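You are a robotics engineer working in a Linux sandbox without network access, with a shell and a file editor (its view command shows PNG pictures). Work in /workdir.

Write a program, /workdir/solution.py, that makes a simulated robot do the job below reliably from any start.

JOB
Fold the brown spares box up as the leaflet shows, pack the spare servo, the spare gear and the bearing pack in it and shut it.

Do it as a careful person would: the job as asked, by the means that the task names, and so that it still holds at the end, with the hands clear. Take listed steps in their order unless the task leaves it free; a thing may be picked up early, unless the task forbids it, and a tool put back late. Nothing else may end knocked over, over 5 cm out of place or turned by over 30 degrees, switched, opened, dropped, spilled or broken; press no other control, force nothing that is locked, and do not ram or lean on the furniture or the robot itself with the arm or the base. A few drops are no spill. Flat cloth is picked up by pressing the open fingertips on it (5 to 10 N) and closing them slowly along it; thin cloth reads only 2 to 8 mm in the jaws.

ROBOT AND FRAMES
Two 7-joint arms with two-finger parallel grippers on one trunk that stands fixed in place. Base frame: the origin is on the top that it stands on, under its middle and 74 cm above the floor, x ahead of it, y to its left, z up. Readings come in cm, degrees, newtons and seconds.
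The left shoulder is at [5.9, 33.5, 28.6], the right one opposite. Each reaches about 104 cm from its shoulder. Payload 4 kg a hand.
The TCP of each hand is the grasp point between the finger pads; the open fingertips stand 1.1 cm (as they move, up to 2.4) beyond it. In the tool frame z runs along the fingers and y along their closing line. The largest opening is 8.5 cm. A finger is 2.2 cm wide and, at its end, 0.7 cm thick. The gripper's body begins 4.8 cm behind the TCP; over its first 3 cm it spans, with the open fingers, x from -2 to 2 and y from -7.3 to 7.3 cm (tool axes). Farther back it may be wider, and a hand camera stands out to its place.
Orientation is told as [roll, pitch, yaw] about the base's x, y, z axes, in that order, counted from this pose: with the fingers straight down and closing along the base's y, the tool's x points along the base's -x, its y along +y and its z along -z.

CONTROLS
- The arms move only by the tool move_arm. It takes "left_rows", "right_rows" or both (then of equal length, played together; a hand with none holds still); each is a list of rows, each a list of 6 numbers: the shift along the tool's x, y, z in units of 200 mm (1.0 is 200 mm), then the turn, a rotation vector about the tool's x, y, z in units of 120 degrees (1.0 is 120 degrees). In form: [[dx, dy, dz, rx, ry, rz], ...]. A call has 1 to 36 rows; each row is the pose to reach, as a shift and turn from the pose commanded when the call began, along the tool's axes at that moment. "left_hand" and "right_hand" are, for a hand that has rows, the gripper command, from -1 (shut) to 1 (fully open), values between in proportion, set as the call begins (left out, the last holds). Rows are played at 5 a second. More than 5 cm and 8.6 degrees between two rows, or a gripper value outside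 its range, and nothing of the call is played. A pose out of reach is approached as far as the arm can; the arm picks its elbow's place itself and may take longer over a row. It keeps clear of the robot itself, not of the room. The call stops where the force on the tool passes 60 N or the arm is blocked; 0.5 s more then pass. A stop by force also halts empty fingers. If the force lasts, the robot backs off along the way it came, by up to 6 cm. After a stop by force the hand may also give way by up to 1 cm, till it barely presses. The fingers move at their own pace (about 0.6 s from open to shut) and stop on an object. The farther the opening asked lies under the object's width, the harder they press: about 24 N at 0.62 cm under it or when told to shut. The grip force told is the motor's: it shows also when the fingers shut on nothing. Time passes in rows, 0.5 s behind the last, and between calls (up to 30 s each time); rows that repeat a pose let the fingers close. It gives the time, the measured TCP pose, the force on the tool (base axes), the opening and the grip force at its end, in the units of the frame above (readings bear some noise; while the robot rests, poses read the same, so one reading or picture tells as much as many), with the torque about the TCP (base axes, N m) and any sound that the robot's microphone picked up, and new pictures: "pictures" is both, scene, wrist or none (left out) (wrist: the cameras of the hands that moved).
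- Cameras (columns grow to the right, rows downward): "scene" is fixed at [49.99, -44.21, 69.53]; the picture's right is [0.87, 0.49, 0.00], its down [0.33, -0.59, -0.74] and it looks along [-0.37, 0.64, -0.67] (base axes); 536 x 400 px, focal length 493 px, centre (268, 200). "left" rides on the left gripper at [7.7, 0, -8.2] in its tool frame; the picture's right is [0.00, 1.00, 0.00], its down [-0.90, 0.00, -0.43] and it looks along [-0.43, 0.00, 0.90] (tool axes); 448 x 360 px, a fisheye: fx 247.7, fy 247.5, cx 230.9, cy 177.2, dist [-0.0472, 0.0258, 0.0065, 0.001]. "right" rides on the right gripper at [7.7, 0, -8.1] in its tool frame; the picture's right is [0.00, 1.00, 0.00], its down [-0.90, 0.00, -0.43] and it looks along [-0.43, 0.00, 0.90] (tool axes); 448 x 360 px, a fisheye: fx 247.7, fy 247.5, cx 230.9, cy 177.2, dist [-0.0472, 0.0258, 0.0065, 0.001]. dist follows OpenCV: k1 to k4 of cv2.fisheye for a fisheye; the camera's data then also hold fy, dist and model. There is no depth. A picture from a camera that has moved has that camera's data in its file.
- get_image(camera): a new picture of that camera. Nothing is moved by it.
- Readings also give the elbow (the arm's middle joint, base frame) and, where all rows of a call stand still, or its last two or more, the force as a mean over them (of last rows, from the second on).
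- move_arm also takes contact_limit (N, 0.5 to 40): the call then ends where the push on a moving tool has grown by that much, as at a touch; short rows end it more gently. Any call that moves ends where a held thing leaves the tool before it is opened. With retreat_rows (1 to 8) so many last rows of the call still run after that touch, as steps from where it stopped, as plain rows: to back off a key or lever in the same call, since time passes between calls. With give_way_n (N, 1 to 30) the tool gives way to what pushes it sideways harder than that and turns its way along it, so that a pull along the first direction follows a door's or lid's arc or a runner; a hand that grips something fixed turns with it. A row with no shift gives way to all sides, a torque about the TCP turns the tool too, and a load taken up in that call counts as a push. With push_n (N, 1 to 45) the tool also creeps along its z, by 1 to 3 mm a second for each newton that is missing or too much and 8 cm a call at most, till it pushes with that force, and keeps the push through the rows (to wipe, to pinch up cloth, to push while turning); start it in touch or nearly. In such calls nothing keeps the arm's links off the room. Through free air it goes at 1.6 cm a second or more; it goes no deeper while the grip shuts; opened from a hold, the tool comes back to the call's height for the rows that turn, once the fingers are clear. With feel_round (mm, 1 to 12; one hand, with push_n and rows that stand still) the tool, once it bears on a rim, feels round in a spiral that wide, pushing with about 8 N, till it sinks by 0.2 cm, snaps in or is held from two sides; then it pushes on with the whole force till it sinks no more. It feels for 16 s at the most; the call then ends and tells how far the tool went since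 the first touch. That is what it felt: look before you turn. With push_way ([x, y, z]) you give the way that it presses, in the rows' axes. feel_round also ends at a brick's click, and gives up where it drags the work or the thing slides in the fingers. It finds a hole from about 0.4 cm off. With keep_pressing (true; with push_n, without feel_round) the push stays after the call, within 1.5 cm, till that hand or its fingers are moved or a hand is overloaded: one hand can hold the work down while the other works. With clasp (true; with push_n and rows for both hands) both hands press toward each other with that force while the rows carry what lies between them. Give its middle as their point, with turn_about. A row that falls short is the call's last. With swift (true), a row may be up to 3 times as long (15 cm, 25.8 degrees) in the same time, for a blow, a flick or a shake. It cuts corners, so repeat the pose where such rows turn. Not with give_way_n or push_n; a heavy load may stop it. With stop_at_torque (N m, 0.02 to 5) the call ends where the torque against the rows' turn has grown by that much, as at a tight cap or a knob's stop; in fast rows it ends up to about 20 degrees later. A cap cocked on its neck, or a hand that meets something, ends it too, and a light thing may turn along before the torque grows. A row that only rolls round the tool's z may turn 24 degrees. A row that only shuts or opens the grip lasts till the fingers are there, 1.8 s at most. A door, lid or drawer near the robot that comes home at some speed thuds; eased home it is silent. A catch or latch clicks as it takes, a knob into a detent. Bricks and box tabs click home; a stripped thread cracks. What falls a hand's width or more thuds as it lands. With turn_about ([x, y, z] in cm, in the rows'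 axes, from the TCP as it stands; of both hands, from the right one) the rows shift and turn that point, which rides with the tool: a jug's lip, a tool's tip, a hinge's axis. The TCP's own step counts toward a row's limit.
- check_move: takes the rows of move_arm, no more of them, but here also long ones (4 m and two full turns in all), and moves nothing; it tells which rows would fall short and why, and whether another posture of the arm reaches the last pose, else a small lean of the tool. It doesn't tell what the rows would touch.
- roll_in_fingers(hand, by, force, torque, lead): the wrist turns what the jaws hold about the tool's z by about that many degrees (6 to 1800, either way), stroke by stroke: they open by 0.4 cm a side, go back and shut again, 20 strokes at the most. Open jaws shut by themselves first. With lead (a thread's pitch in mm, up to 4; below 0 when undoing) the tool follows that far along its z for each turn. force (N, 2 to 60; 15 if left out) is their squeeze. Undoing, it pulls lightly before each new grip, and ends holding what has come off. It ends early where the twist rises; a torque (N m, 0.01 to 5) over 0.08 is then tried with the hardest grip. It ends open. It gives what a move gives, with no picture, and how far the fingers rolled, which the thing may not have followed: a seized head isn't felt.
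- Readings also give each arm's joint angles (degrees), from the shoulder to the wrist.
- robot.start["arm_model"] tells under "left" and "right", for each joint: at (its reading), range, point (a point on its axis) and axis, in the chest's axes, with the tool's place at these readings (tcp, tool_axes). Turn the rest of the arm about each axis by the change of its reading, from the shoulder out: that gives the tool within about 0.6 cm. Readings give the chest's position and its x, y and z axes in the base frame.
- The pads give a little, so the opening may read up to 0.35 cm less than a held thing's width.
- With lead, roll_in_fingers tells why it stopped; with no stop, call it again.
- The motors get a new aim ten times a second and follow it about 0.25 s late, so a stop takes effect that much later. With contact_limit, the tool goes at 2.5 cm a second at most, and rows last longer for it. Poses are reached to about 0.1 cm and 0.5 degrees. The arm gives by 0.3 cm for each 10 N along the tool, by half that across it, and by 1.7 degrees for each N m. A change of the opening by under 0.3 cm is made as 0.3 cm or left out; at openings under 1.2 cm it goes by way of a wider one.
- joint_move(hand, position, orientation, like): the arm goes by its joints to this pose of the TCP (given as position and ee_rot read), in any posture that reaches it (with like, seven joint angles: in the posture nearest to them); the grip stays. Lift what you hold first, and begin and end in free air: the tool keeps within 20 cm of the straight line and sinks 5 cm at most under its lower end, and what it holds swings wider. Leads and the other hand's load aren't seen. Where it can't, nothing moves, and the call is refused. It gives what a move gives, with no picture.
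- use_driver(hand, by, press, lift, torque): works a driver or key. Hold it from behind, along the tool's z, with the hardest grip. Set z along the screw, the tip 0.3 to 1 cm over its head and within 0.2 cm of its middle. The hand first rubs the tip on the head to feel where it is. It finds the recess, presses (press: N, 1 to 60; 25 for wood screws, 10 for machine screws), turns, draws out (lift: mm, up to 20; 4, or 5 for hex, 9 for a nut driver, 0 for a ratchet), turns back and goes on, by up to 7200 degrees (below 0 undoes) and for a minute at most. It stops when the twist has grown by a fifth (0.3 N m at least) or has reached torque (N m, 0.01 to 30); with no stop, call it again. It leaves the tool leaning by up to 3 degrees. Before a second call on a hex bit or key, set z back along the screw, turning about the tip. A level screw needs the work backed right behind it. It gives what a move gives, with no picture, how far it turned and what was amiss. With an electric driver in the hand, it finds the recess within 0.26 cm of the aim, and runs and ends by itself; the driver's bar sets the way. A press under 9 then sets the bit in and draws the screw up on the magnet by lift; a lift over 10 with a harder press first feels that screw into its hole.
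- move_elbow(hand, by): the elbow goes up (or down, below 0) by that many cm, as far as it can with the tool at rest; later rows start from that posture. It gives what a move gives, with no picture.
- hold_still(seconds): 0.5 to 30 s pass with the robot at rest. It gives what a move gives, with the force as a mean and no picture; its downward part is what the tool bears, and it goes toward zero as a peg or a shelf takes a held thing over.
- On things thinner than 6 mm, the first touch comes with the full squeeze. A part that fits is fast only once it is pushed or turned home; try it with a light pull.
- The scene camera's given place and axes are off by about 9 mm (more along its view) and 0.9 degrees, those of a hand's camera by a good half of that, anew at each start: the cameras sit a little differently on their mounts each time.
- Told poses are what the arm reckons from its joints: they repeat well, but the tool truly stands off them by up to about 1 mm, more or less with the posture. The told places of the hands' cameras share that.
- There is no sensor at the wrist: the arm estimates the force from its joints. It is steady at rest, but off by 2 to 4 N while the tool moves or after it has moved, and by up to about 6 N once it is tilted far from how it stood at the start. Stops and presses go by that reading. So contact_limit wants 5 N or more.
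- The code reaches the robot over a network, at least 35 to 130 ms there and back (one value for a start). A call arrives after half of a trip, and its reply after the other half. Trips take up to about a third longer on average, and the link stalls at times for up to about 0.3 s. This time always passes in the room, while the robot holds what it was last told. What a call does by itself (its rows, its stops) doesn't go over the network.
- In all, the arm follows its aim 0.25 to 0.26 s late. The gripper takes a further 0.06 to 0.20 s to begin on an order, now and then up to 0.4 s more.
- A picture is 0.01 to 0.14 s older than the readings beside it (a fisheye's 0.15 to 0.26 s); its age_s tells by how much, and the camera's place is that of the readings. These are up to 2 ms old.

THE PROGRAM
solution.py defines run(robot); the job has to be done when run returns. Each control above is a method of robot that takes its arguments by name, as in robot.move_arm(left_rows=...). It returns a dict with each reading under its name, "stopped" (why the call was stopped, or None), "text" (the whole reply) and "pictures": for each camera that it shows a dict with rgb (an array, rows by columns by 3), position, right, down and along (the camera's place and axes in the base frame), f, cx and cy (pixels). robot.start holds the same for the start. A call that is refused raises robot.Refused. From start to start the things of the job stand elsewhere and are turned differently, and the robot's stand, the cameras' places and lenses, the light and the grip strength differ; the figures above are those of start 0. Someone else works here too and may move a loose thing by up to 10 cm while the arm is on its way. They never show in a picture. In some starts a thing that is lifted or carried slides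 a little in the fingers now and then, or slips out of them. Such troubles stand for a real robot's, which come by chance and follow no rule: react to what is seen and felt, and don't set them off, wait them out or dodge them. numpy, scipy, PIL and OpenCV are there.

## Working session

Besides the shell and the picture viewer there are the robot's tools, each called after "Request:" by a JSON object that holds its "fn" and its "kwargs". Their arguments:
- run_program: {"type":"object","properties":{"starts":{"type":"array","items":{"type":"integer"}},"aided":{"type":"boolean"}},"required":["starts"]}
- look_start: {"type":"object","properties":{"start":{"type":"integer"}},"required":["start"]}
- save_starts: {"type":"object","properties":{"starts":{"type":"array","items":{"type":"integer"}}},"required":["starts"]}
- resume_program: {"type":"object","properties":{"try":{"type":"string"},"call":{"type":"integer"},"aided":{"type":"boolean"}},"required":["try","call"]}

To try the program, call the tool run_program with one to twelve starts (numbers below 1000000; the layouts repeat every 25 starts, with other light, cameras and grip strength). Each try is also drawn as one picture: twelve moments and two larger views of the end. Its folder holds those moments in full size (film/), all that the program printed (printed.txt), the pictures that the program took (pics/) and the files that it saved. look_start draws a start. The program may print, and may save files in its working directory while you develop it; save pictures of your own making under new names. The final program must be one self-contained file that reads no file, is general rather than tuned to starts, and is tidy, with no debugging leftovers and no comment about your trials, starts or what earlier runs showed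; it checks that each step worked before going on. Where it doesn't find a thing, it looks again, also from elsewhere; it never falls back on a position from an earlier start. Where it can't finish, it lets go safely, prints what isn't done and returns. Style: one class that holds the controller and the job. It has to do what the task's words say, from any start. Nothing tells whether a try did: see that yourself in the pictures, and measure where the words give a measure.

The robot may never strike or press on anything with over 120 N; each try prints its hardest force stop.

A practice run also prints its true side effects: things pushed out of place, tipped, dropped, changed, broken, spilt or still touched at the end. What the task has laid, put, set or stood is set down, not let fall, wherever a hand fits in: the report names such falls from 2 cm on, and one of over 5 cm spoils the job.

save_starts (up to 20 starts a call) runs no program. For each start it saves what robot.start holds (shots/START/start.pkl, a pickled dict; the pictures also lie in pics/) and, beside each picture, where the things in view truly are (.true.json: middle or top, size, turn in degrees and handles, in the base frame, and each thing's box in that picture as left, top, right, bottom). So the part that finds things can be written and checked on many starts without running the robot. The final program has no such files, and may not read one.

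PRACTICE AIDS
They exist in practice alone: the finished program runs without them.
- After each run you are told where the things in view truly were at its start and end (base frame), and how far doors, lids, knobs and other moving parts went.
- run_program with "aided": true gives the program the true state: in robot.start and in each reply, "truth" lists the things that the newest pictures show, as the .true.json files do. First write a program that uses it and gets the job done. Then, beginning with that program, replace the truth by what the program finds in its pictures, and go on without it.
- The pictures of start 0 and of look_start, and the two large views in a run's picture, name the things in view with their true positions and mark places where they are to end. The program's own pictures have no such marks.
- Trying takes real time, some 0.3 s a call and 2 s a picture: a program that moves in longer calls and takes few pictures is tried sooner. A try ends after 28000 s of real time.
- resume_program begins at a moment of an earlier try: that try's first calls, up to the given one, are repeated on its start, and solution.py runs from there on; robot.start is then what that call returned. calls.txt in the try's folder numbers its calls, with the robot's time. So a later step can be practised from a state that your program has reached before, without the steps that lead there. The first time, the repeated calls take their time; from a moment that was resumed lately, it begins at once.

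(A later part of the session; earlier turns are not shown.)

Request:
{"fn": "resume_program", "kwargs": {"try": "runs/023_start22", "call": 177, "aided": true}}

```text
start 22: the program ran to its end; ended at 379 s after 38 calls; force stops 0; side effects: spares box is still touched; picture: runs/025_start22/film.png
truly, at the start (base frame, cm): brown spares box middle [25.5, -21.3, 0.2], turned 12.0 degrees; spare servo middle [25.2, -60.3, 1.0], turned 97.0 degrees; brown spares box inside top [25.4, -21.1, 0.3], turned 12.0 degrees; spare gear middle [26.5, -52.2, 1.0], turned 30.0 degrees; bearing pack middle [26.1, 18.0, 1.1], turned -119.0 degrees; brown spares box inner wall middle [28.7, -36.5, 0.2], turned to 0.0 degrees (shut 90.0, open 0.0); brown spares box right front ear middle [39.4, -28.8, 0.2], turned to -0.0 degrees (shut 90.0, open 0.0); brown spares box wall top middle [28.1, -33.8, 0.2], turned to -0.0 degrees (shut 90.0, open 0.0); brown spares box front wall middle [27.5, -31.1, 0.2], turned to -0.0 degrees (shut 90.0, open 0.0); brown spares box right back ear middle [35.2, -9.0, 0.2], turned to 0.0 degrees (shut 90.0, open 0.0); brown spares box right lid wing middle [32.1, 0.5, 0.2], turned to 0.0 degrees (shut 90.0, open 0.0); brown spares box right side middle [37.3, -18.8, 0.2], turned to 0.0 degrees (shut 90.0, open 0.0); brown spares box left front ear middle [15.8, -33.8, 0.2], turned to -0.0 degrees (shut 90.0, open 0.0); brown spares box back wall middle [23.4, -11.4, 0.2], turned to -0.0 degrees (shut 90.0, open 0.0); brown spares box lid middle [21.4, -2.1, 0.2], turned to 0.0 degrees (shut 90.0, open 0.0)
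truly, at the end (base frame, cm): brown spares box middle [26.1, -6.6, 0.1], turned 8.0 degrees; spare servo middle [25.2, -60.3, 1.0], turned 97.0 degrees; brown spares box inside top [26.1, -6.5, 0.3], turned 8.0 degrees; spare gear middle [26.5, -52.2, 1.0], turned 30.0 degrees; bearing pack middle [25.2, 27.9, 1.1], turned -83.0 degrees; brown spares box back wall middle [24.8, 3.3, 0.2], turned to 0.3 degrees (shut 90.0, open 0.0); brown spares box right back ear middle [32.4, 2.0, 2.9], turned to 81.7 degrees (shut 90.0, open 0.0); brown spares box left back ear middle [17.7, 0.1, 3.0], turned to 80.5 degrees (shut 90.0, open 0.0); brown spares box inner wall middle [27.3, -15.2, 5.7], turned to 69.9 degrees (shut 90.0, open 0.0); brown spares box right side middle [36.1, -5.3, 2.5], turned to 80.7 degrees (shut 90.0, open 0.0); brown spares box wall top middle [27.6, -17.2, 4.3], turned to 29.8 degrees (shut 90.0, open 0.0); brown spares box left side middle [16.1, -8.0, 2.5], turned to 79.2 degrees (shut 90.0, open 0.0); brown spares box front wall middle [27.4, -15.7, 2.1], turned to 52.2 degrees (shut 90.0, open 0.0); brown spares box right front ear middle [34.3, -13.4, 3.0], turned to 81.3 degrees (shut 90.0, open 0.0); brown spares box left front ear middle [20.0, -15.3, 3.1], turned to 81.7 degrees (shut 90.0, open 0.0); brown spares box lid middle [23.5, 12.8, 0.2], turned to -0.3 degrees (shut 90.0, open 0.0)
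truly, parts that move: brown spares box inner wall turns from 90 (shut) to 0 (open) degrees: 0 at the start, 0 to 122 on the way, 69.9 at the end; brown spares box right front ear turns from 90 (shut) to 0 (open) degrees: -0 at the start, -0 to 91.7 on the way, 81.3 at the end; brown spares box wall top turns from 90 (shut) to 0 (open) degrees: -0 at the start, -0 to 55.9 on the way, 29.8 at the end; brown spares box front wall turns from 90 (shut) to 0 (open) degrees: -0 at the start, -0 to 91 on the way, 52.2 at the end; brown spares box right back ear turns from 90 (shut) to 0 (open) degrees: 0 at the start, 0 to 81.7 on the way, 81.7 at the end; brown spares box right lid wing turns from 90 (shut) to 0 (open) degrees: 0 at the start, 0 to 0.4 on the way, 0.4 at the end; brown spares box right side turns from 90 (shut) to 0 (open) degrees: 0 at the start, 0 to 87.8 on the way, 80.7 at the end; brown spares box left front ear turns from 90 (shut) to 0 (open) degrees: -0 at the start, -0 to 93.5 on the way, 81.7 at the end
 TRUE [25.8 -5.9  7. ] 0 {'front wall': 50.0, 'inner wall': 34.5, 'left back ear': 80.6, 'left front ear': 81.7, 'left side': 75.7, 'right back ear': 81.7, 'right front ear': 81.3, 'right side': 76.7}
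(-3.0, 5.5) right t 362.8 box [ 0.53 -3.03  8.02] lag [-0.03  0.03 -0.19] F [ 1.  -5.2  6.4] op 0.0 j3 -0.6 dq 1
 TRUE [25.8 -5.9  7. ] 0 {'front wall': 90.9, 'inner wall': 83.2, 'left front ear': 93.4, 'left side': 78.2, 'right front ear': 91.5, 'right side': 78.1, 'wall top': 7.1}
(-2.8, 4.4) right t 364.1 box [ 0.55 -2.96  7.51] lag [-0.06  0.16 -0.78] F [-1.4 -9.  19.6] op 0.0 j3 -0.3 dq 0
 TRUE [25.8 -5.9  7. ] 0 {'inner wall': 89.5, 'left side': 79.4, 'right side': 79.1, 'wall top': 8.8}
(-3.1, 3.3) right t 365.3 box [ 0.56 -3.01  6.75] lag [-0.06 -0.09 -1.12] F [-4.8 -4.  29.1] op 0.0 j3 -0.5 dq 1
 TRUE [25.8 -5.9  7. ] 0 {'inner wall': 99.1, 'left front ear': 91.9, 'left side': 81.2, 'right side': 80.6, 'wall top': 11.5}
(-3.7, 2.4) right t 366.6 box [ 0.61 -3.17  6.03] lag [-0.11 -0.53 -1.3 ] F [-4.2  3.4 31.6] op 0.0 j3 -0.9 dq 1
 TRUE [25.8 -6.   7. ] 0 {'inner wall': 105.2, 'left side': 82.3, 'right side': 82.1, 'wall top': 16.8}
(-4.5, 1.8) right t 367.9 box [ 0.61 -3.55  5.38] lag [-0.12 -0.95 -1.25] F [-4.1 12.5 29.5] op 0.0 j3 -1.6 dq 1
 TRUE [25.8 -6.   7. ] 0 {'front wall': 89.0, 'inner wall': 108.8, 'left front ear': 89.4, 'left side': 83.7, 'right front ear': 89.4, 'right side': 83.7, 'wall top': 26.3}
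(-5.2, 1.5) right t 369.0 box [ 0.65 -4.1   4.85] lag [-0.15 -1.1  -1.02] F [-3.2 14.3 22.5] op 0.0 j3 -1.8 dq 2
 TRUE [25.9 -6.1  7. ] 0 {'inner wall': 111.1, 'left side': 85.0, 'right side': 85.0, 'wall top': 35.0}
(-5.8, 1.4) right t 370.1 box [ 0.66 -4.86  4.33] lag [-0.17 -0.94 -0.6 ] F [-2.3 15.3 12.7] op 0.0 j3 -1.8 dq 2
 TRUE [26.  -6.3  8. ] 0 {'inner wall': 113.5, 'left side': 86.2, 'right side': 86.2, 'wall top': 44.8}
(-6.3, 1.4) right t 371.1 box [ 0.59 -5.84  3.81] lag [-0.1  -0.47 -0.08] F [0.1 8.5 2.8] op 0.0 j3 -1.5 dq 2
 TRUE [26.  -6.4  8. ] 0 {'front wall': 90.6, 'inner wall': 121.8, 'left side': 87.5, 'right side': 87.5, 'wall top': 54.6}
(-6.8, 1.4) right t 372.2 box [ 0.62 -5.87  3.82] lag [-0.12 -0.94 -0.09] F [ 0.  15.4  0.6] op 0.0 j3 -1.4 dq 1
 TRUE [26.1 -6.6  8. ] 0 {}
released TRUE [26.1 -6.6  8. ] 0 {'front wall': 52.2, 'inner wall': 69.9, 'left front ear': 81.7, 'left side': 79.2, 'right front ear': 81.3, 'right side': 80.7, 'wall top': 29.8}
```

```bash
cd /workdir && ls && ls src my runs && cat src/a_geom.py
```

```text
__pycache__
my
pics
runs
shots
solution.py
src
start0
my:
dev.py
e1.py
e10.py
e11.py
e12.py
e13.py
e14.py
e2.py
e3.py
e4.py
e5.py
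e6.py
e7.py
e8.py
e9.py
hands.png
last.sh
lay.py
leafA.png
leafB.png
lib0.py
m.png
m2.png
mk.sh
mont.py
o0.png
o1.png
o2.png
off.py
orthoall.png
scenes.png
scenes2.png

runs:
002_start1
004_start6
005_start22
006_start22
007_start22
008_start22
009_start22
010_start22
011_start22
012_start22
013_start22
014_start22
015_start22
016_start22
017_start22
018_start22
019_start22
020_start22
021_start22
022_start22
023_start22
024_start22
025_start22

src:
a_geom.py
b_moves.py
c_ctrl.py
d_plan.py
"""Fold the spares box, pack the servo, the gear and the bearing pack in it, and shut it.

Lengths are in cm, angles in degrees, forces in newtons.  The box frame has its origin under the
middle of the box's floor, x toward the right side wall, y toward the lid and z up.
"""
import cv2
import numpy as np
from scipy.optimize import least_squares
from scipy.spatial.distance import cdist
from scipy.spatial.transform import Rotation

HANDS = ("left", "right")
OTHER = {"left": "right", "right": "left"}
X, Y, Z = np.eye(3)

# ------------------------------------------------------------------------------------ the robot
TOOL_DOWN = np.diag([-1.0, 1.0, -1.0])
SHOULDER = {"left": np.array([6.0, 33.0, 28.58]), "right": np.array([6.0, -33.0, 28.58])}
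UPPER_ARM, FOREARM, WRIST = 42.08, 31.43, 30.95
# The arm is planned with its elbow upright, which leaves six joints.
JOINT_LOW = np.array([-150.0, -40.0, 8.0, -130.0, 10.0, -165.0])
JOINT_HIGH = np.array([150.0, 120.0, 143.0, 130.0, 114.0, 165.0])
JOINT_SIGN = {"left": np.array([-1, 1, 1, 1, 1, 1]), "right": np.array([1, 1, 1, -1, 1, -1])}
TIP = 2.38                                  # shut fingertips, beyond the TCP
LENS = np.array([7.7, 0.0, -8.15])          # the hand camera in the tool frame
LENS_AXES = np.array([[0.0, 1.0, 0.0], [-0.902, 0.0, -0.431], [-0.431, 0.0, 0.902]])
# The fixed parts of the robot, as capsules: one end, the other end, radius.
POSTS = [((6, 33, 0), (6, 33, 29), 5.2), ((6, -33, 0), (6, -33, 29), 5.2), ((0, 0, 0), (0, 0, 3), 5.3),
         ((-7, 0, 9.5), (5.5, 0, 9.5), 3.0), ((0, 0, 10), (-13, 0, 80), 2.0)]
FINGER_BALLS = 4                            # how many of an arm's balls are its fingers
SPINE = [12, 15, 22, 25, 28, 30]            # a few of them, from the palm to the elbow

# -------------------------------------------------------------------------------------- the box
CARD = 0.3


def _mirrored(outline):
    return outline + [(-x, y) for x, y in outline[::-1]]


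def _panels():
    """The flat blank: name -> (parent, a point of the crease, outward direction, outline)."""
    panels = {
        "floor": (None, None, None, _mirrored([(9.65, -7.65), (9.65, 7.65)])),
        "front wall": ("floor", (0, -7.65), -Y, _mirrored([(9.8, -12.46), (9.8, -7.65)])),
        "wall top": ("front wall", (0, -12.46), -Y, _mirrored([(9.8, -13.09), (9.8, -12.46)])),
        "inner wall": ("wall top", (0, -13.09), -Y, _mirrored([(9.1, -17.7), (9.45, -13.09)])),
        "back wall": ("floor", (0, 7.65), Y, _mirrored([(9.8, 7.65), (9.8, 12.47)])),
        "lid": ("back wall", (0, 12.47), Y, _mirrored([(9.35, 12.47), (9.35, 26.79)])),
        "lid flap": ("lid", (0, 26.79), Y, _mirrored([(8.8, 26.79), (7.65, 30.7)])),
    }
    for side, s in (("right", 1), ("left", -1)):
        for name, parent, crease, outward, outline in (
                ("side", "floor", (9.65, 0), s * X, [(9.65, -7.33), (14.45, -7.33), (14.45, 7.33), (9.65, 7.33)]),
                ("front ear", side + " side", (12, -7.33), -Y,
                 [(10, -13.3), (13.3, -13.3), (14.3, -11.4), (14.3, -7.33), (10, -7.33)]),
                ("back ear", side + " side", (12, 7.33), Y,
                 [(10, 7.33), (14.3, 7.33), (14.3, 10.8), (13.4, 12.85), (10, 12.85)]),
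                ("lid wing", "lid", (9.2, 20), s * X,
                 [(9.2, 13.0), (10.8, 13.4), (12.1, 14.4), (12.95, 15.7), (13.25, 17.3), (13.25, 24.5), (9.2, 26.0)])):
            panels[f"{side} {name}"] = (parent, (s * crease[0], crease[1]), outward,
                                        [(s * x, y) for x, y in outline[::s]])
    return panels


PANELS = _panels()


# ------------------------------------------------------------------------------------- geometry
def unit(v):
    v = np.asarray(v, float)
    return v / np.maximum(np.linalg.norm(v, axis=-1, keepdims=True), 1e-12)


def wrap(angle):
    return (angle + 180.0) % 360.0 - 180.0


def heading(azimuth):
    a = np.radians(azimuth)
    return np.stack([np.cos(a), np.sin(a), np.zeros_like(a)], -1)


def azimuth_of(v):
    return np.degrees(np.arctan2(v[..., 1], v[..., 0]))


def spin(axis, angle):
    """Rotation matrices about unit axes; both arguments broadcast."""
    vector = np.asarray(axis, float) * np.radians(np.asarray(angle, float))[..., None]
    return Rotation.from_rotvec(vector.reshape(-1, 3)).as_matrix().reshape(vector.shape[:-1] + (3, 3))


def tool_turn(camera, tilt=0.0, lean=0.0):
    """Fingers down, the camera toward one azimuth, the wrist leaning by tilt toward another."""
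    return spin(heading(np.asarray(lean) + 90.0), tilt) @ spin(Z, np.asarray(camera) + 180.0) @ TOOL_DOWN


def to_world(pose, points):
    """Box-frame points in the base frame; pose is (x, y, yaw)."""
    return np.asarray(points, float) @ spin(Z, pose[2]).T + [pose[0], pose[1], 0.0]


def to_local(pose, points):
    return (np.asarray(points, float) - [pose[0], pose[1], 0.0]) @ spin(Z, pose[2])


def fold(angles):
    """Each panel's (rotation, shift) from the flat blank into the box frame."""
    placed = {}
    for name, (parent, crease, outward, _) in PANELS.items():
        if parent is None:
            placed[name] = (np.eye(3), np.zeros(3))
            continue
        rot, shift = placed[parent]
        a = np.radians(angles.get(name, 0.0))
        turn = (np.eye(3) + np.sin(a) * (np.outer(Z, outward) - np.outer(outward, Z))
                + (np.cos(a) - 1) * (np.outer(Z, Z) + np.outer(outward, outward)))
        pivot = np.array([*crease, CARD / 2])
        placed[name] = (rot @ turn, rot @ (pivot - turn @ pivot) + shift)
    return placed


def on_panel(angles, name, x, y, z=CARD / 2):
    """Where a point of the flat blank lies in the box frame."""
    rot, shift = fold(angles)[name]
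    return rot @ [x, y, z] + shift


def card_distance(points, angles):
    """Distance from box-frame points to the nearest panel that stands off the table."""
    best = np.full(points.shape[:-1], 99.0)
    for name, (rot, shift) in fold(angles).items():
        outline = np.array(PANELS[name][3])
        if (outline @ rot[2, :2] + shift[2]).max() > 1.0:
            low, high = np.append(outline.min(0), 0.0), np.append(outline.max(0), CARD)
            flat = (points - shift) @ rot
            best = np.minimum(best, np.linalg.norm(flat - np.clip(flat, low, high), axis=-1))
    return best


def segment_distance(points, a, b):
    a, b = np.asarray(a, float), np.asarray(b, float)
    t = np.clip((points - a) @ (b - a) / ((b - a) @ (b - a)), 0.0, 1.0)
    return np.linalg.norm(points - a - t[..., None] * (b - a), axis=-1)


def arm_joints(hand, position, turn):
    """Inverse kinematics; broadcasts over poses."""
    d = position - WRIST * turn[..., 2] - SHOULDER[hand]
    span = np.linalg.norm(d, axis=-1)
    lift = np.arccos(np.clip((UPPER_ARM ** 2 + span ** 2 - FOREARM ** 2) / (2 * UPPER_ARM * span), -1, 1))
    bend = np.arccos(np.clip((span ** 2 - UPPER_ARM ** 2 - FOREARM ** 2) / (2 * UPPER_ARM * FOREARM), -1, 1))
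    swing = np.arctan2(d[..., 1], d[..., 0])
    pitch = np.arccos(d[..., 2] / span) - lift
    forearm = spin(Z, np.degrees(swing)) @ spin(Y, np.degrees(pitch + bend))
    m = np.swapaxes(forearm, -1, -2) @ turn
    return np.degrees(np.stack([swing, pitch, bend, np.arctan2(m[..., 1, 2], m[..., 0, 2]),
                                np.arccos(np.clip(m[..., 2, 2], -1, 1)),
                                np.arctan2(-m[..., 2, 1], m[..., 2, 0])], -1))


def elbow_place(hand, joints):
    pitch = np.radians(joints[..., 1:2])
    return SHOULDER[hand] + UPPER_ARM * (heading(joints[..., 0]) * np.sin(pitch) + Z * np.cos(pitch))


def arm_pose(hand, joints):
    """Forward kinematics; broadcasts over joint sets."""
    forearm = spin(Z, joints[..., 0]) @ spin(Y, joints[..., 1] + joints[..., 2])
    turn = forearm @ spin(Z, joints[..., 3]) @ spin(Y, joints[..., 4]) @ spin(Z, joints[..., 5] + 180.0)
    return elbow_place(hand, joints) + FOREARM * forearm[..., 2] + WRIST * turn[..., 2], turn


def joint_room(joints):
    return np.minimum(joints - JOINT_LOW, JOINT_HIGH - joints).min(-1)


def tip_length(opening):
    return float(np.interp(opening, [0, 2.1, 4.2, 6.4, 8.5], [TIP, 2.40, 2.21, 1.79, 1.07]))


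def hand_balls(position, turn, opening=0.0):
    """The hand as balls, fingers first: centres and radii."""
    half, tip, part = opening / 2, tip_length(opening), opening / 8.5
    pairs = [(half + 0.3, tip - 1.1, 1.1), (half + 0.3, tip - 2.9, 1.15), (half + 1.4, tip - 4.9, 1.5),
             (3.2 + 3.2 * part, -4.0 - 1.6 * part, 1.5), (5.0 + 1.4 * part, -5.9 - 2.2 * part, 1.6),
             (1.0 + 1.6 * part, -5.2, 1.9), (2.0, -7.6, 2.7)]
    balls = [(0, s * y, z, r) for y, z, r in pairs for s in (1, -1)]
    balls += [(-4, 0, -10, 2.6), (8.3, 0, -9.8, 2.2), (5.3, 0, -11.5, 1.3),
              (6.3, 2.8, -15.2, 2.3), (6.3, -2.8, -15.2, 2.3), (6.3, 0, -15.2, 2.3),
              (0, 0, -12, 4.1), (0, 0, -15.5, 4.1), (0, 0, -19, 4.1), (0, 0, -23, 4.3), (0, 0, -27, 4.7),
              (0, 0, -WRIST, 5.5)]
    balls = np.array(balls, float)
    return position[..., None, :] + balls[:, :3] @ np.swapaxes(turn, -1, -2), balls[:, 3]


def arm_balls(hand, position, turn, opening=0.0, elbow=None):
    """The hand, the forearm and the upper arm as balls."""
    centres, radii = hand_balls(position, turn, opening)
    if elbow is None:
        elbow = elbow_place(hand, arm_joints(hand, position, turn))
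    wrist, elbow = centres[..., -1:, :], elbow[..., None, :]
    fore = wrist + np.linspace(0.2, 1, 5)[:, None] * (elbow - wrist)
    upper = elbow + np.linspace(0.16, 0.64, 4)[:, None] * (SHOULDER[hand] - elbow)
    return np.concatenate([centres, fore, upper], -2), np.concatenate([radii, [4.8] * 4, [6.0], [5.2] * 4])


def ball_gap(a, b):
    """The least gap between two sets of balls; leading axes broadcast."""
    d = np.linalg.norm(a[0][..., :, None, :] - b[0][..., None, :, :], axis=-1)
    return (d - a[1][:, None] - b[1]).min((-1, -2))


def leaflet_distance(pose, points):
    """Distance to the leaflet, an easel that faces along its -y."""
    x, y, z = np.moveaxis(to_local(pose, points), -1, 0)
    outside = np.stack([np.abs(x) - 21.0, np.maximum(np.maximum(y - 9.65, z - 26.5), 0.589 * z - 0.808 * (y + 9.65))], -1)
    return np.linalg.norm(np.maximum(outside, 0.0), axis=-1) + np.minimum(outside.max(-1), 0.0)
```

```bash
cd /workdir && cat src/b_moves.py src/c_ctrl.py src/d_plan.py
```

```text
# ------------------------------------------------------------------------- strokes of one hand
class Stroke:
    """One movement in the box frame, for those tool orientations that keep the hand off the card.

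    places[i, j] is the TCP for orientation i at point j, states[j] the creases there.  The hand's
    first `touching` balls are meant to meet the card; `margin` is what the others should keep.
    """

    def __init__(self, turns, places, states, cost, openings=0.0, touching=FINGER_BALLS + 2, margin=(0.8, -0.3)):
        self.states, self.openings = states, np.broadcast_to(openings, len(states))
        gaps = []
        for j, state in enumerate(states):
            centres, radii = hand_balls(places[:, j], turns, self.openings[j])
            gaps.append((card_distance(centres[:, touching:], state) - radii[touching:]).min(-1))
        cost = cost + shortfall(np.min(gaps, 0), *margin)
        keep = np.isfinite(cost)
        self.turns, self.places, self.cost = turns[keep], places[keep], cost[keep]
        self.samples = np.unique([0, *np.linspace(1, len(states) - 1, 5).astype(int)])


def leanings(cameras, tilts, leans):
    """Every combination as tool orientations, with its tilt."""
    combos = np.array([(c, t, l) for c in cameras for t in tilts for l in (leans if t else leans[:1])], float)
    return tool_turn(*combos.T), combos[:, 1]


def finger_reach(turns, normal):
    """How far the shut fingertips stand out from their axis along a direction."""
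    x, y = np.abs(turns[..., 0] @ normal), np.abs(turns[..., 1] @ normal)
    return np.maximum(1.1 * x + 0.6 * y, 0.6 * x + 1.1 * y)


def crease_stroke(angles, name, hinge, length, top):
    """Lift a flat panel by its edge with the shut fingers and swing it over to the angle top.

    The fingers are aimed inside the edge's arc, so that they bear on the edge and friction lifts it.
    """
    outward = PANELS[name][2]
    azimuth = azimuth_of(outward)
    turns, tilts = leanings([azimuth, azimuth + 180], [0, 12, 24], [azimuth + 90, azimuth - 90])
    swing = np.append(np.arange(0.0, top, 5.0), top)
    radius = length - np.interp(swing, [0, 30, 75], [0.5, 0.7, 1.0])
    skin = np.interp(swing, [45, 90], [0.0, CARD / 2])
    sin, cos = np.sin(np.radians(swing)), np.cos(np.radians(swing))
    out = np.concatenate([[length + 0.8] * 2, radius * cos + skin * sin]) + 1.1
    up = np.concatenate([[6.0, 0.0], radius * sin + skin * (1 - cos)])
    tips = np.array([*hinge, 0.0]) + out[:, None] * outward + up[:, None] * Z
    places = tips + (0.6 * np.sin(np.radians(tilts))[:, None] * Z - TIP * turns[..., 2])[:, None]
    return Stroke(turns, places, [{**angles, name: a} for a in [0, 0, *swing]], 0.15 * tilts)


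def ear_stroke(angles, name, top):
    """Sweep an ear inward with the shut fingers, low down and near its end."""
    side, end = (1 if name.startswith("right") else -1), PANELS[name][2]
    turns, tilts = leanings(range(0, 360, 45), [0, 10], [90 - 90 * side, azimuth_of(end)])
    hinge = np.array([9.75 * side, 7.33 * end[1], 1.8])
    swing = np.array([-22, -22, *np.arange(-10, top, 10.0), top])
    places = []
    for a in np.radians(swing):
        along, normal = end * np.cos(a) - side * X * np.sin(a), end * np.sin(a) + side * X * np.cos(a)
        places.append(hinge + 4.2 * along + (finger_reach(turns, normal)[:, None] + CARD / 2) * normal - TIP * turns[..., 2])
    places = np.stack(places, 1)
    places[:, 0, 2] += 5.5
    return Stroke(turns, places, [{**angles, name: max(a, 0)} for a in swing], 0.25 * tilts)


def hold_stroke(states, spots):
    """Press the shut fingers on one of some spots of a flat panel."""
    turns, tilts = leanings(range(0, 360, 60), [0, 20, 35], list(range(0, 360, 45)))
    sag = np.maximum(1.1 * np.abs(turns[:, 2, 0]) + 0.6 * np.abs(turns[:, 2, 1]), 0.0)
    tips = np.array([[x, y, CARD] for x, y in spots])[:, None] + sag[:, None] * Z - TIP * turns[..., 2]
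    places = tips.reshape(-1, 1, 3) + np.array([6.0, 3.0] + [0.0] * len(states))[:, None] * Z
    return Stroke(np.tile(turns, (len(spots), 1, 1)), places, [states[0]] * 2 + list(states),
                  np.tile(0.04 * np.abs(tilts - 15), len(spots)), touching=0, margin=(2.0, 0.6))


def shortfall(value, wanted, least):
    """A cost that grows as a margin falls under what is wanted, and is infinite under the least."""
    return np.where(value < least, np.inf, 6.0 * np.clip((wanted - value) / (wanted - least), 0.0, 1.0) ** 2)


class Unfinished(Exception):
    """A step that could not be done."""


class BoxPacker:
    """The controller of both arms, what is known of the table, and the job."""

    def __init__(self, robot):
        self.robot = robot
        self.reading = robot.start
        self.position, self.turn = {}, {}       # the poses last commanded
        for hand in HANDS:
            self.resync(hand)
        self.pose = None                        # the box: x, y, yaw
        self.angles = {}                        # its creases
        self.items = {}                         # name -> x, y, yaw
        self.leaflet = None                     # x, y, yaw
        self.table = None
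        self.plans = {}
        self.sounds = []
        self.random = np.random.default_rng(0)

    # ---------------------------------------------------------------------------- moving a hand
    def measured(self, hand):
        turn = Rotation.from_euler("xyz", self.reading[hand + "_ee_rot"], degrees=True).as_matrix()
        return np.array(self.reading[hand + "_position"], float), turn @ TOOL_DOWN

    def resync(self, hand):
        self.position[hand], self.turn[hand] = self.measured(hand)

    def opening(self, hand):
        return float(self.reading[hand + "_opening"])

    def force(self, hand):
        return np.array(self.reading[hand + "_wrist_force"], float)

    def wait(self, seconds):
        self.reading = self.robot.hold_still(seconds=seconds)

    def play(self, hand, poses, opening=None, **options):
        """Run the hand through poses.  Returns why it stopped early, or None."""
        poses = list(poses)
        if opening is not None:
            options[hand + "_hand"] = float(np.clip(opening / 4.25 - 1.0, -1.0, 1.0))
        while poses:
            batch, start, turn = poses[:36], self.position[hand], self.turn[hand]
            rows = [[*(turn.T @ (p - start) / 20.0), *(Rotation.from_matrix(turn.T @ r).as_rotvec(degrees=True) / 120.0)]
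                    for p, r in batch]
            self.reading = self.robot.move_arm(**{hand + "_rows": np.array(rows).tolist()}, **options)
            stopped = self.reading["stopped"]
            self.log(hand, batch)
            if stopped or "out of reach" in self.reading["text"]:
                self.resync(hand)
                return stopped or "out of reach"
            self.position[hand], self.turn[hand] = batch[-1]
            poses = poses[36:]
        return None

    def line(self, start, end, step=4.0):
        """Poses along a straight line between two poses, without the first."""
        twist = Rotation.from_matrix(start[1].T @ end[1]).as_rotvec()
        count = int(max(1, np.ceil(np.linalg.norm(end[0] - start[0]) / step),
                        np.ceil(np.degrees(np.linalg.norm(twist)) / 7.5)))
        return [(start[0] + (end[0] - start[0]) * t, start[1] @ Rotation.from_rotvec(twist * t).as_matrix())
                for t in np.arange(1, count + 1) / count]

    def follow(self, hand, places, turn=None, step=4.0, **options):
        """Move through places in straight lines."""
        last = (self.position[hand], self.turn[hand])
        poses = []
        for place in places:
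            poses += self.line(last, (np.asarray(place, float), last[1] if turn is None else turn), step)
            last = poses[-1]
        return self.play(hand, poses, **options)

    def shift(self, hand, by, **options):
        return self.follow(hand, [self.position[hand] + by], **options)

    def grip(self, hand, opening):
        self.play(hand, [(self.position[hand], self.turn[hand])] * 4, opening=opening)

    def touch(self, hand, by, limit=5.0, step=0.15):
        """Move until something is felt.  Returns whether it was."""
        return bool(self.shift(hand, np.asarray(by, float), step=step, contact_limit=limit))

    def press(self, hand, force):
        """Press down and keep pressing while the other hand works."""
        self.play(hand, [(self.position[hand], self.turn[hand])] * 8, push_n=force,
                  push_way=(self.turn[hand].T @ -Z).tolist(), keep_pressing=True)
        self.resync(hand)

    def lift_off(self, hand, height=8.0):
        """End a press and rise."""
        for _ in range(3):
            if not self.shift(hand, 2.0 * Z, step=0.5):
                break
        self.resync(hand)
        self.shift(hand, height * Z)

    # ------------------------------------------------------------------------------- clearances
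    def room_gap(self, balls, items=True):
        """How far an arm's balls keep from the table, the robot's posts, the leaflet and the items."""
        centres, radii = balls
        gap = centres[..., 2] + 1.0
        gap[..., :FINGER_BALLS] = 99.0
        for a, b, radius in POSTS:
            gap = np.minimum(gap, segment_distance(centres, a, b) - radius)
        if self.leaflet is not None:
            gap = np.minimum(gap, leaflet_distance(self.leaflet, centres))
        for x, y, _ in self.items.values() if items else ():
            gap = np.minimum(gap, np.linalg.norm(centres - [x, y, 0.5], axis=-1) - 3.3)
        return (gap - radii).min(-1)

    def standing_balls(self, hand):
        return arm_balls(hand, *self.measured(hand), self.opening(hand), np.array(self.reading[hand + "_elbow"]))

    def free_gap(self, hand, position, turn, opening):
        """How far an arm in free air keeps from everything, the box and the other arm included."""
        balls = arm_balls(hand, position, turn, opening)
        gap = np.minimum(self.room_gap(balls), ball_gap(balls, self.standing_balls(OTHER[hand])))
        gap = np.minimum(gap, (balls[0][..., 2] - balls[1]).min(-1) - 0.5)
        if self.pose is not None:
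            gap = np.minimum(gap, (card_distance(to_local(self.pose, balls[0]), self.angles) - balls[1]).min(-1))
        return gap

    def route(self, hand, start, goal, opening):
        """Joint sets from start to goal that keep clear, by way of raised places if need be."""
        def sweep(a, b):
            ends = arm_pose(hand, np.array([a, b]))[0]
            count = int(max(np.abs(b - a).sum() / 6, np.linalg.norm(ends[1] - ends[0]) / 1.5)) + 2
            return np.linspace(a, b, count)

        def slack(joints):
            places, turns = arm_pose(hand, joints)
            near = np.linalg.norm(places[:, None] - ends, axis=-1) + np.abs(joints[:, None] - [start, goal]).max(-1) / 8
            wanted = np.minimum(3.0, (end_gaps - 0.4 + 0.15 * near).min(-1))
            return (self.free_gap(hand, places, turns, opening) - wanted).min()

        ends, end_turns = arm_pose(hand, np.array([start, goal]))
        end_gaps = self.free_gap(hand, ends, end_turns, opening)
        for attempt in range(300):
            vias = []
            if attempt:
                spread = 0.0 if attempt < 4 else min(25.0, 0.4 * attempt)
                rise = 6.0 * attempt if attempt < 4 else self.random.uniform(0, 30)
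                places = ends + rise * Z + self.random.normal(0, 1, (2, 3)) * [spread, spread, 0]
                vias = arm_joints(hand, places, end_turns)
                vias[:, 3:] += self.random.normal(0, spread, (2, 3))
                vias = list(np.clip(vias, JOINT_LOW, JOINT_HIGH))
            stops = [start, *vias, goal]
            joints = np.concatenate([sweep(a, b) for a, b in zip(stops, stops[1:])])
            if slack(joints) >= 0:
                return joints
        return None

    def posture(self, hand):
        """The arm's six planned joints as they read, and how far its elbow is swung aside."""
        angles = np.array(self.reading[hand + "_joint angles"], float)
        return np.delete(angles, 2) * JOINT_SIGN[hand], angles[2]

    def settle_posture(self, hand, position, turn):
        like = np.insert(arm_joints(hand, position, turn) * JOINT_SIGN[hand], 2, 0.0)
        orientation = Rotation.from_matrix(turn @ TOOL_DOWN.T).as_euler("xyz", degrees=True)
        try:
            self.reading = self.robot.joint_move(hand=hand, position=position.tolist(),
                                                 orientation=orientation.tolist(), like=like.tolist())
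        except self.robot.Refused:
            return False
        self.resync(hand)
        return True

    def travel(self, hand, position, turn, opening=None):
        """Go through free air to a pose."""
        position = np.asarray(position, float)
        start = arm_joints(hand, self.position[hand], self.turn[hand])
        width = self.opening(hand) if opening is None else max(opening, self.opening(hand))
        joints = self.route(hand, start, arm_joints(hand, position, turn), width)
        if joints is None:
            raise Unfinished(f"the {hand} arm finds no clear way")
        poses = [(self.position[hand], self.turn[hand])]
        dense = list(zip(*arm_pose(hand, joints))) + [(position, turn)]
        for here, ahead in zip(dense, dense[1:] + [None]):
            if ahead is None or len(self.line(poses[-1], ahead, 4.5)) > 1:
                poses += self.line(poses[-1], here, 4.5)
        stopped = self.play(hand, poses[1:], opening=opening)
        if stopped:
            raise Unfinished(f"the {hand} arm was stopped on its way ({stopped})")

    # --------------------------------------------------------------------------------- planning
    def stroke_costs(self, hand, pose, stroke, points):
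        """What each orientation of a stroke costs this arm with the box at pose, and the arm's balls."""
        places = to_world(pose, stroke.places[:, points])
        turns = (spin(Z, pose[2]) @ stroke.turns)[:, None]
        joints = arm_joints(hand, places, turns)
        across = -np.sign(SHOULDER[hand][1]) * places[:, -1, 1]
        cost = stroke.cost + shortfall(joint_room(joints).min(-1), 12.0, 0.0) + 0.08 * np.maximum(across + 5.0, 0.0)
        cost += 2.0 * (np.abs(joints[..., 5]).max(-1) / 90.0) ** 2
        cost[np.abs(np.diff(joints, axis=1)).max((1, 2), initial=0) > 100] = np.inf
        keep = np.flatnonzero(np.isfinite(cost))
        centres, radii = arm_balls(hand, places[keep], turns[keep], stroke.openings[points].max(),
                                   elbow_place(hand, joints[keep]))
        cost = cost[keep] + shortfall(self.room_gap((centres, radii)).min(-1), 4.0, 1.0)
        clear = np.isfinite(cost)
        return keep[clear], cost[clear], (centres[clear], radii)

    def assign(self, pose, work, hold):
        """The best way to do a stroke while the other hand holds: cost, hand, and both orientations."""
        best = (np.inf, None, None, None)
        for hand in HANDS:
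            works, work_cost, (work_balls, work_radii) = self.stroke_costs(hand, pose, work, work.samples)
            if not len(works) or work_cost.min() > best[0]:
                continue
            holds, hold_cost, (hold_balls, hold_radii) = self.stroke_costs(OTHER[hand], pose, hold, [0, -1])
            if not len(holds):
                continue
            cost = work_cost[:, None] + hold_cost
            spines = cdist(work_balls[:, 1::2][:, :, SPINE].reshape(-1, 3), hold_balls[:, -1, SPINE].reshape(-1, 3))
            apart = spines.reshape(len(works), -1, len(holds), len(SPINE)).min((1, 3))
            order = np.argsort(cost + 0.06 * np.clip(22.0 - apart, 0.0, None) ** 2, axis=None)[:80]
            i, k = np.unravel_index(order, cost.shape)
            gap = ball_gap((work_balls[i], work_radii), (hold_balls[k, -1:], hold_radii)).min(-1)
            total = cost[i, k] + shortfall(gap, 5.0, 1.5)
            n = int(np.argmin(total))
            if total[n] < best[0]:
                best = (float(total[n]), hand, works[i[n]], holds[k[n]])
        return best

    def placed(self, stroke, index):
        """A stroke's places and tool orientation in the base frame."""
        return to_world(self.pose, stroke.places[index]), spin(Z, self.pose[2]) @ stroke.turns[index]

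    def park(self, hand):
        """Take an arm up and away from the box."""
        side = 1 if hand == "left" else -1
        options = []
        for azimuth in range(-20, 81, 20):
            for reach in (30, 40):
                place = SHOULDER[hand] * [1, 1, 0] + reach * heading(side * azimuth) + 30 * Z
                turn = tool_turn(side * azimuth)
                away = np.linalg.norm(place[:2] - self.pose[:2]) if self.pose is not None else 40.0
                gap = self.free_gap(hand, place, turn, self.opening(hand))
                options.append((min(away, 45.0) + 4 * min(gap, 8.0) - 0.05 * abs(azimuth), place, turn))
        self.travel(hand, *max(options, key=lambda option: option[0])[1:])

    def take_hold(self, hand, hold, index, force):
        places, turn = self.placed(hold, index)
        self.travel(hand, places[0], turn, opening=0.0)
        self.follow(hand, [places[-1] + 0.8 * Z])
        if not self.touch(hand, -1.6 * Z):
            raise Unfinished("the card was not felt under the holding hand")
        self.press(hand, force)
```

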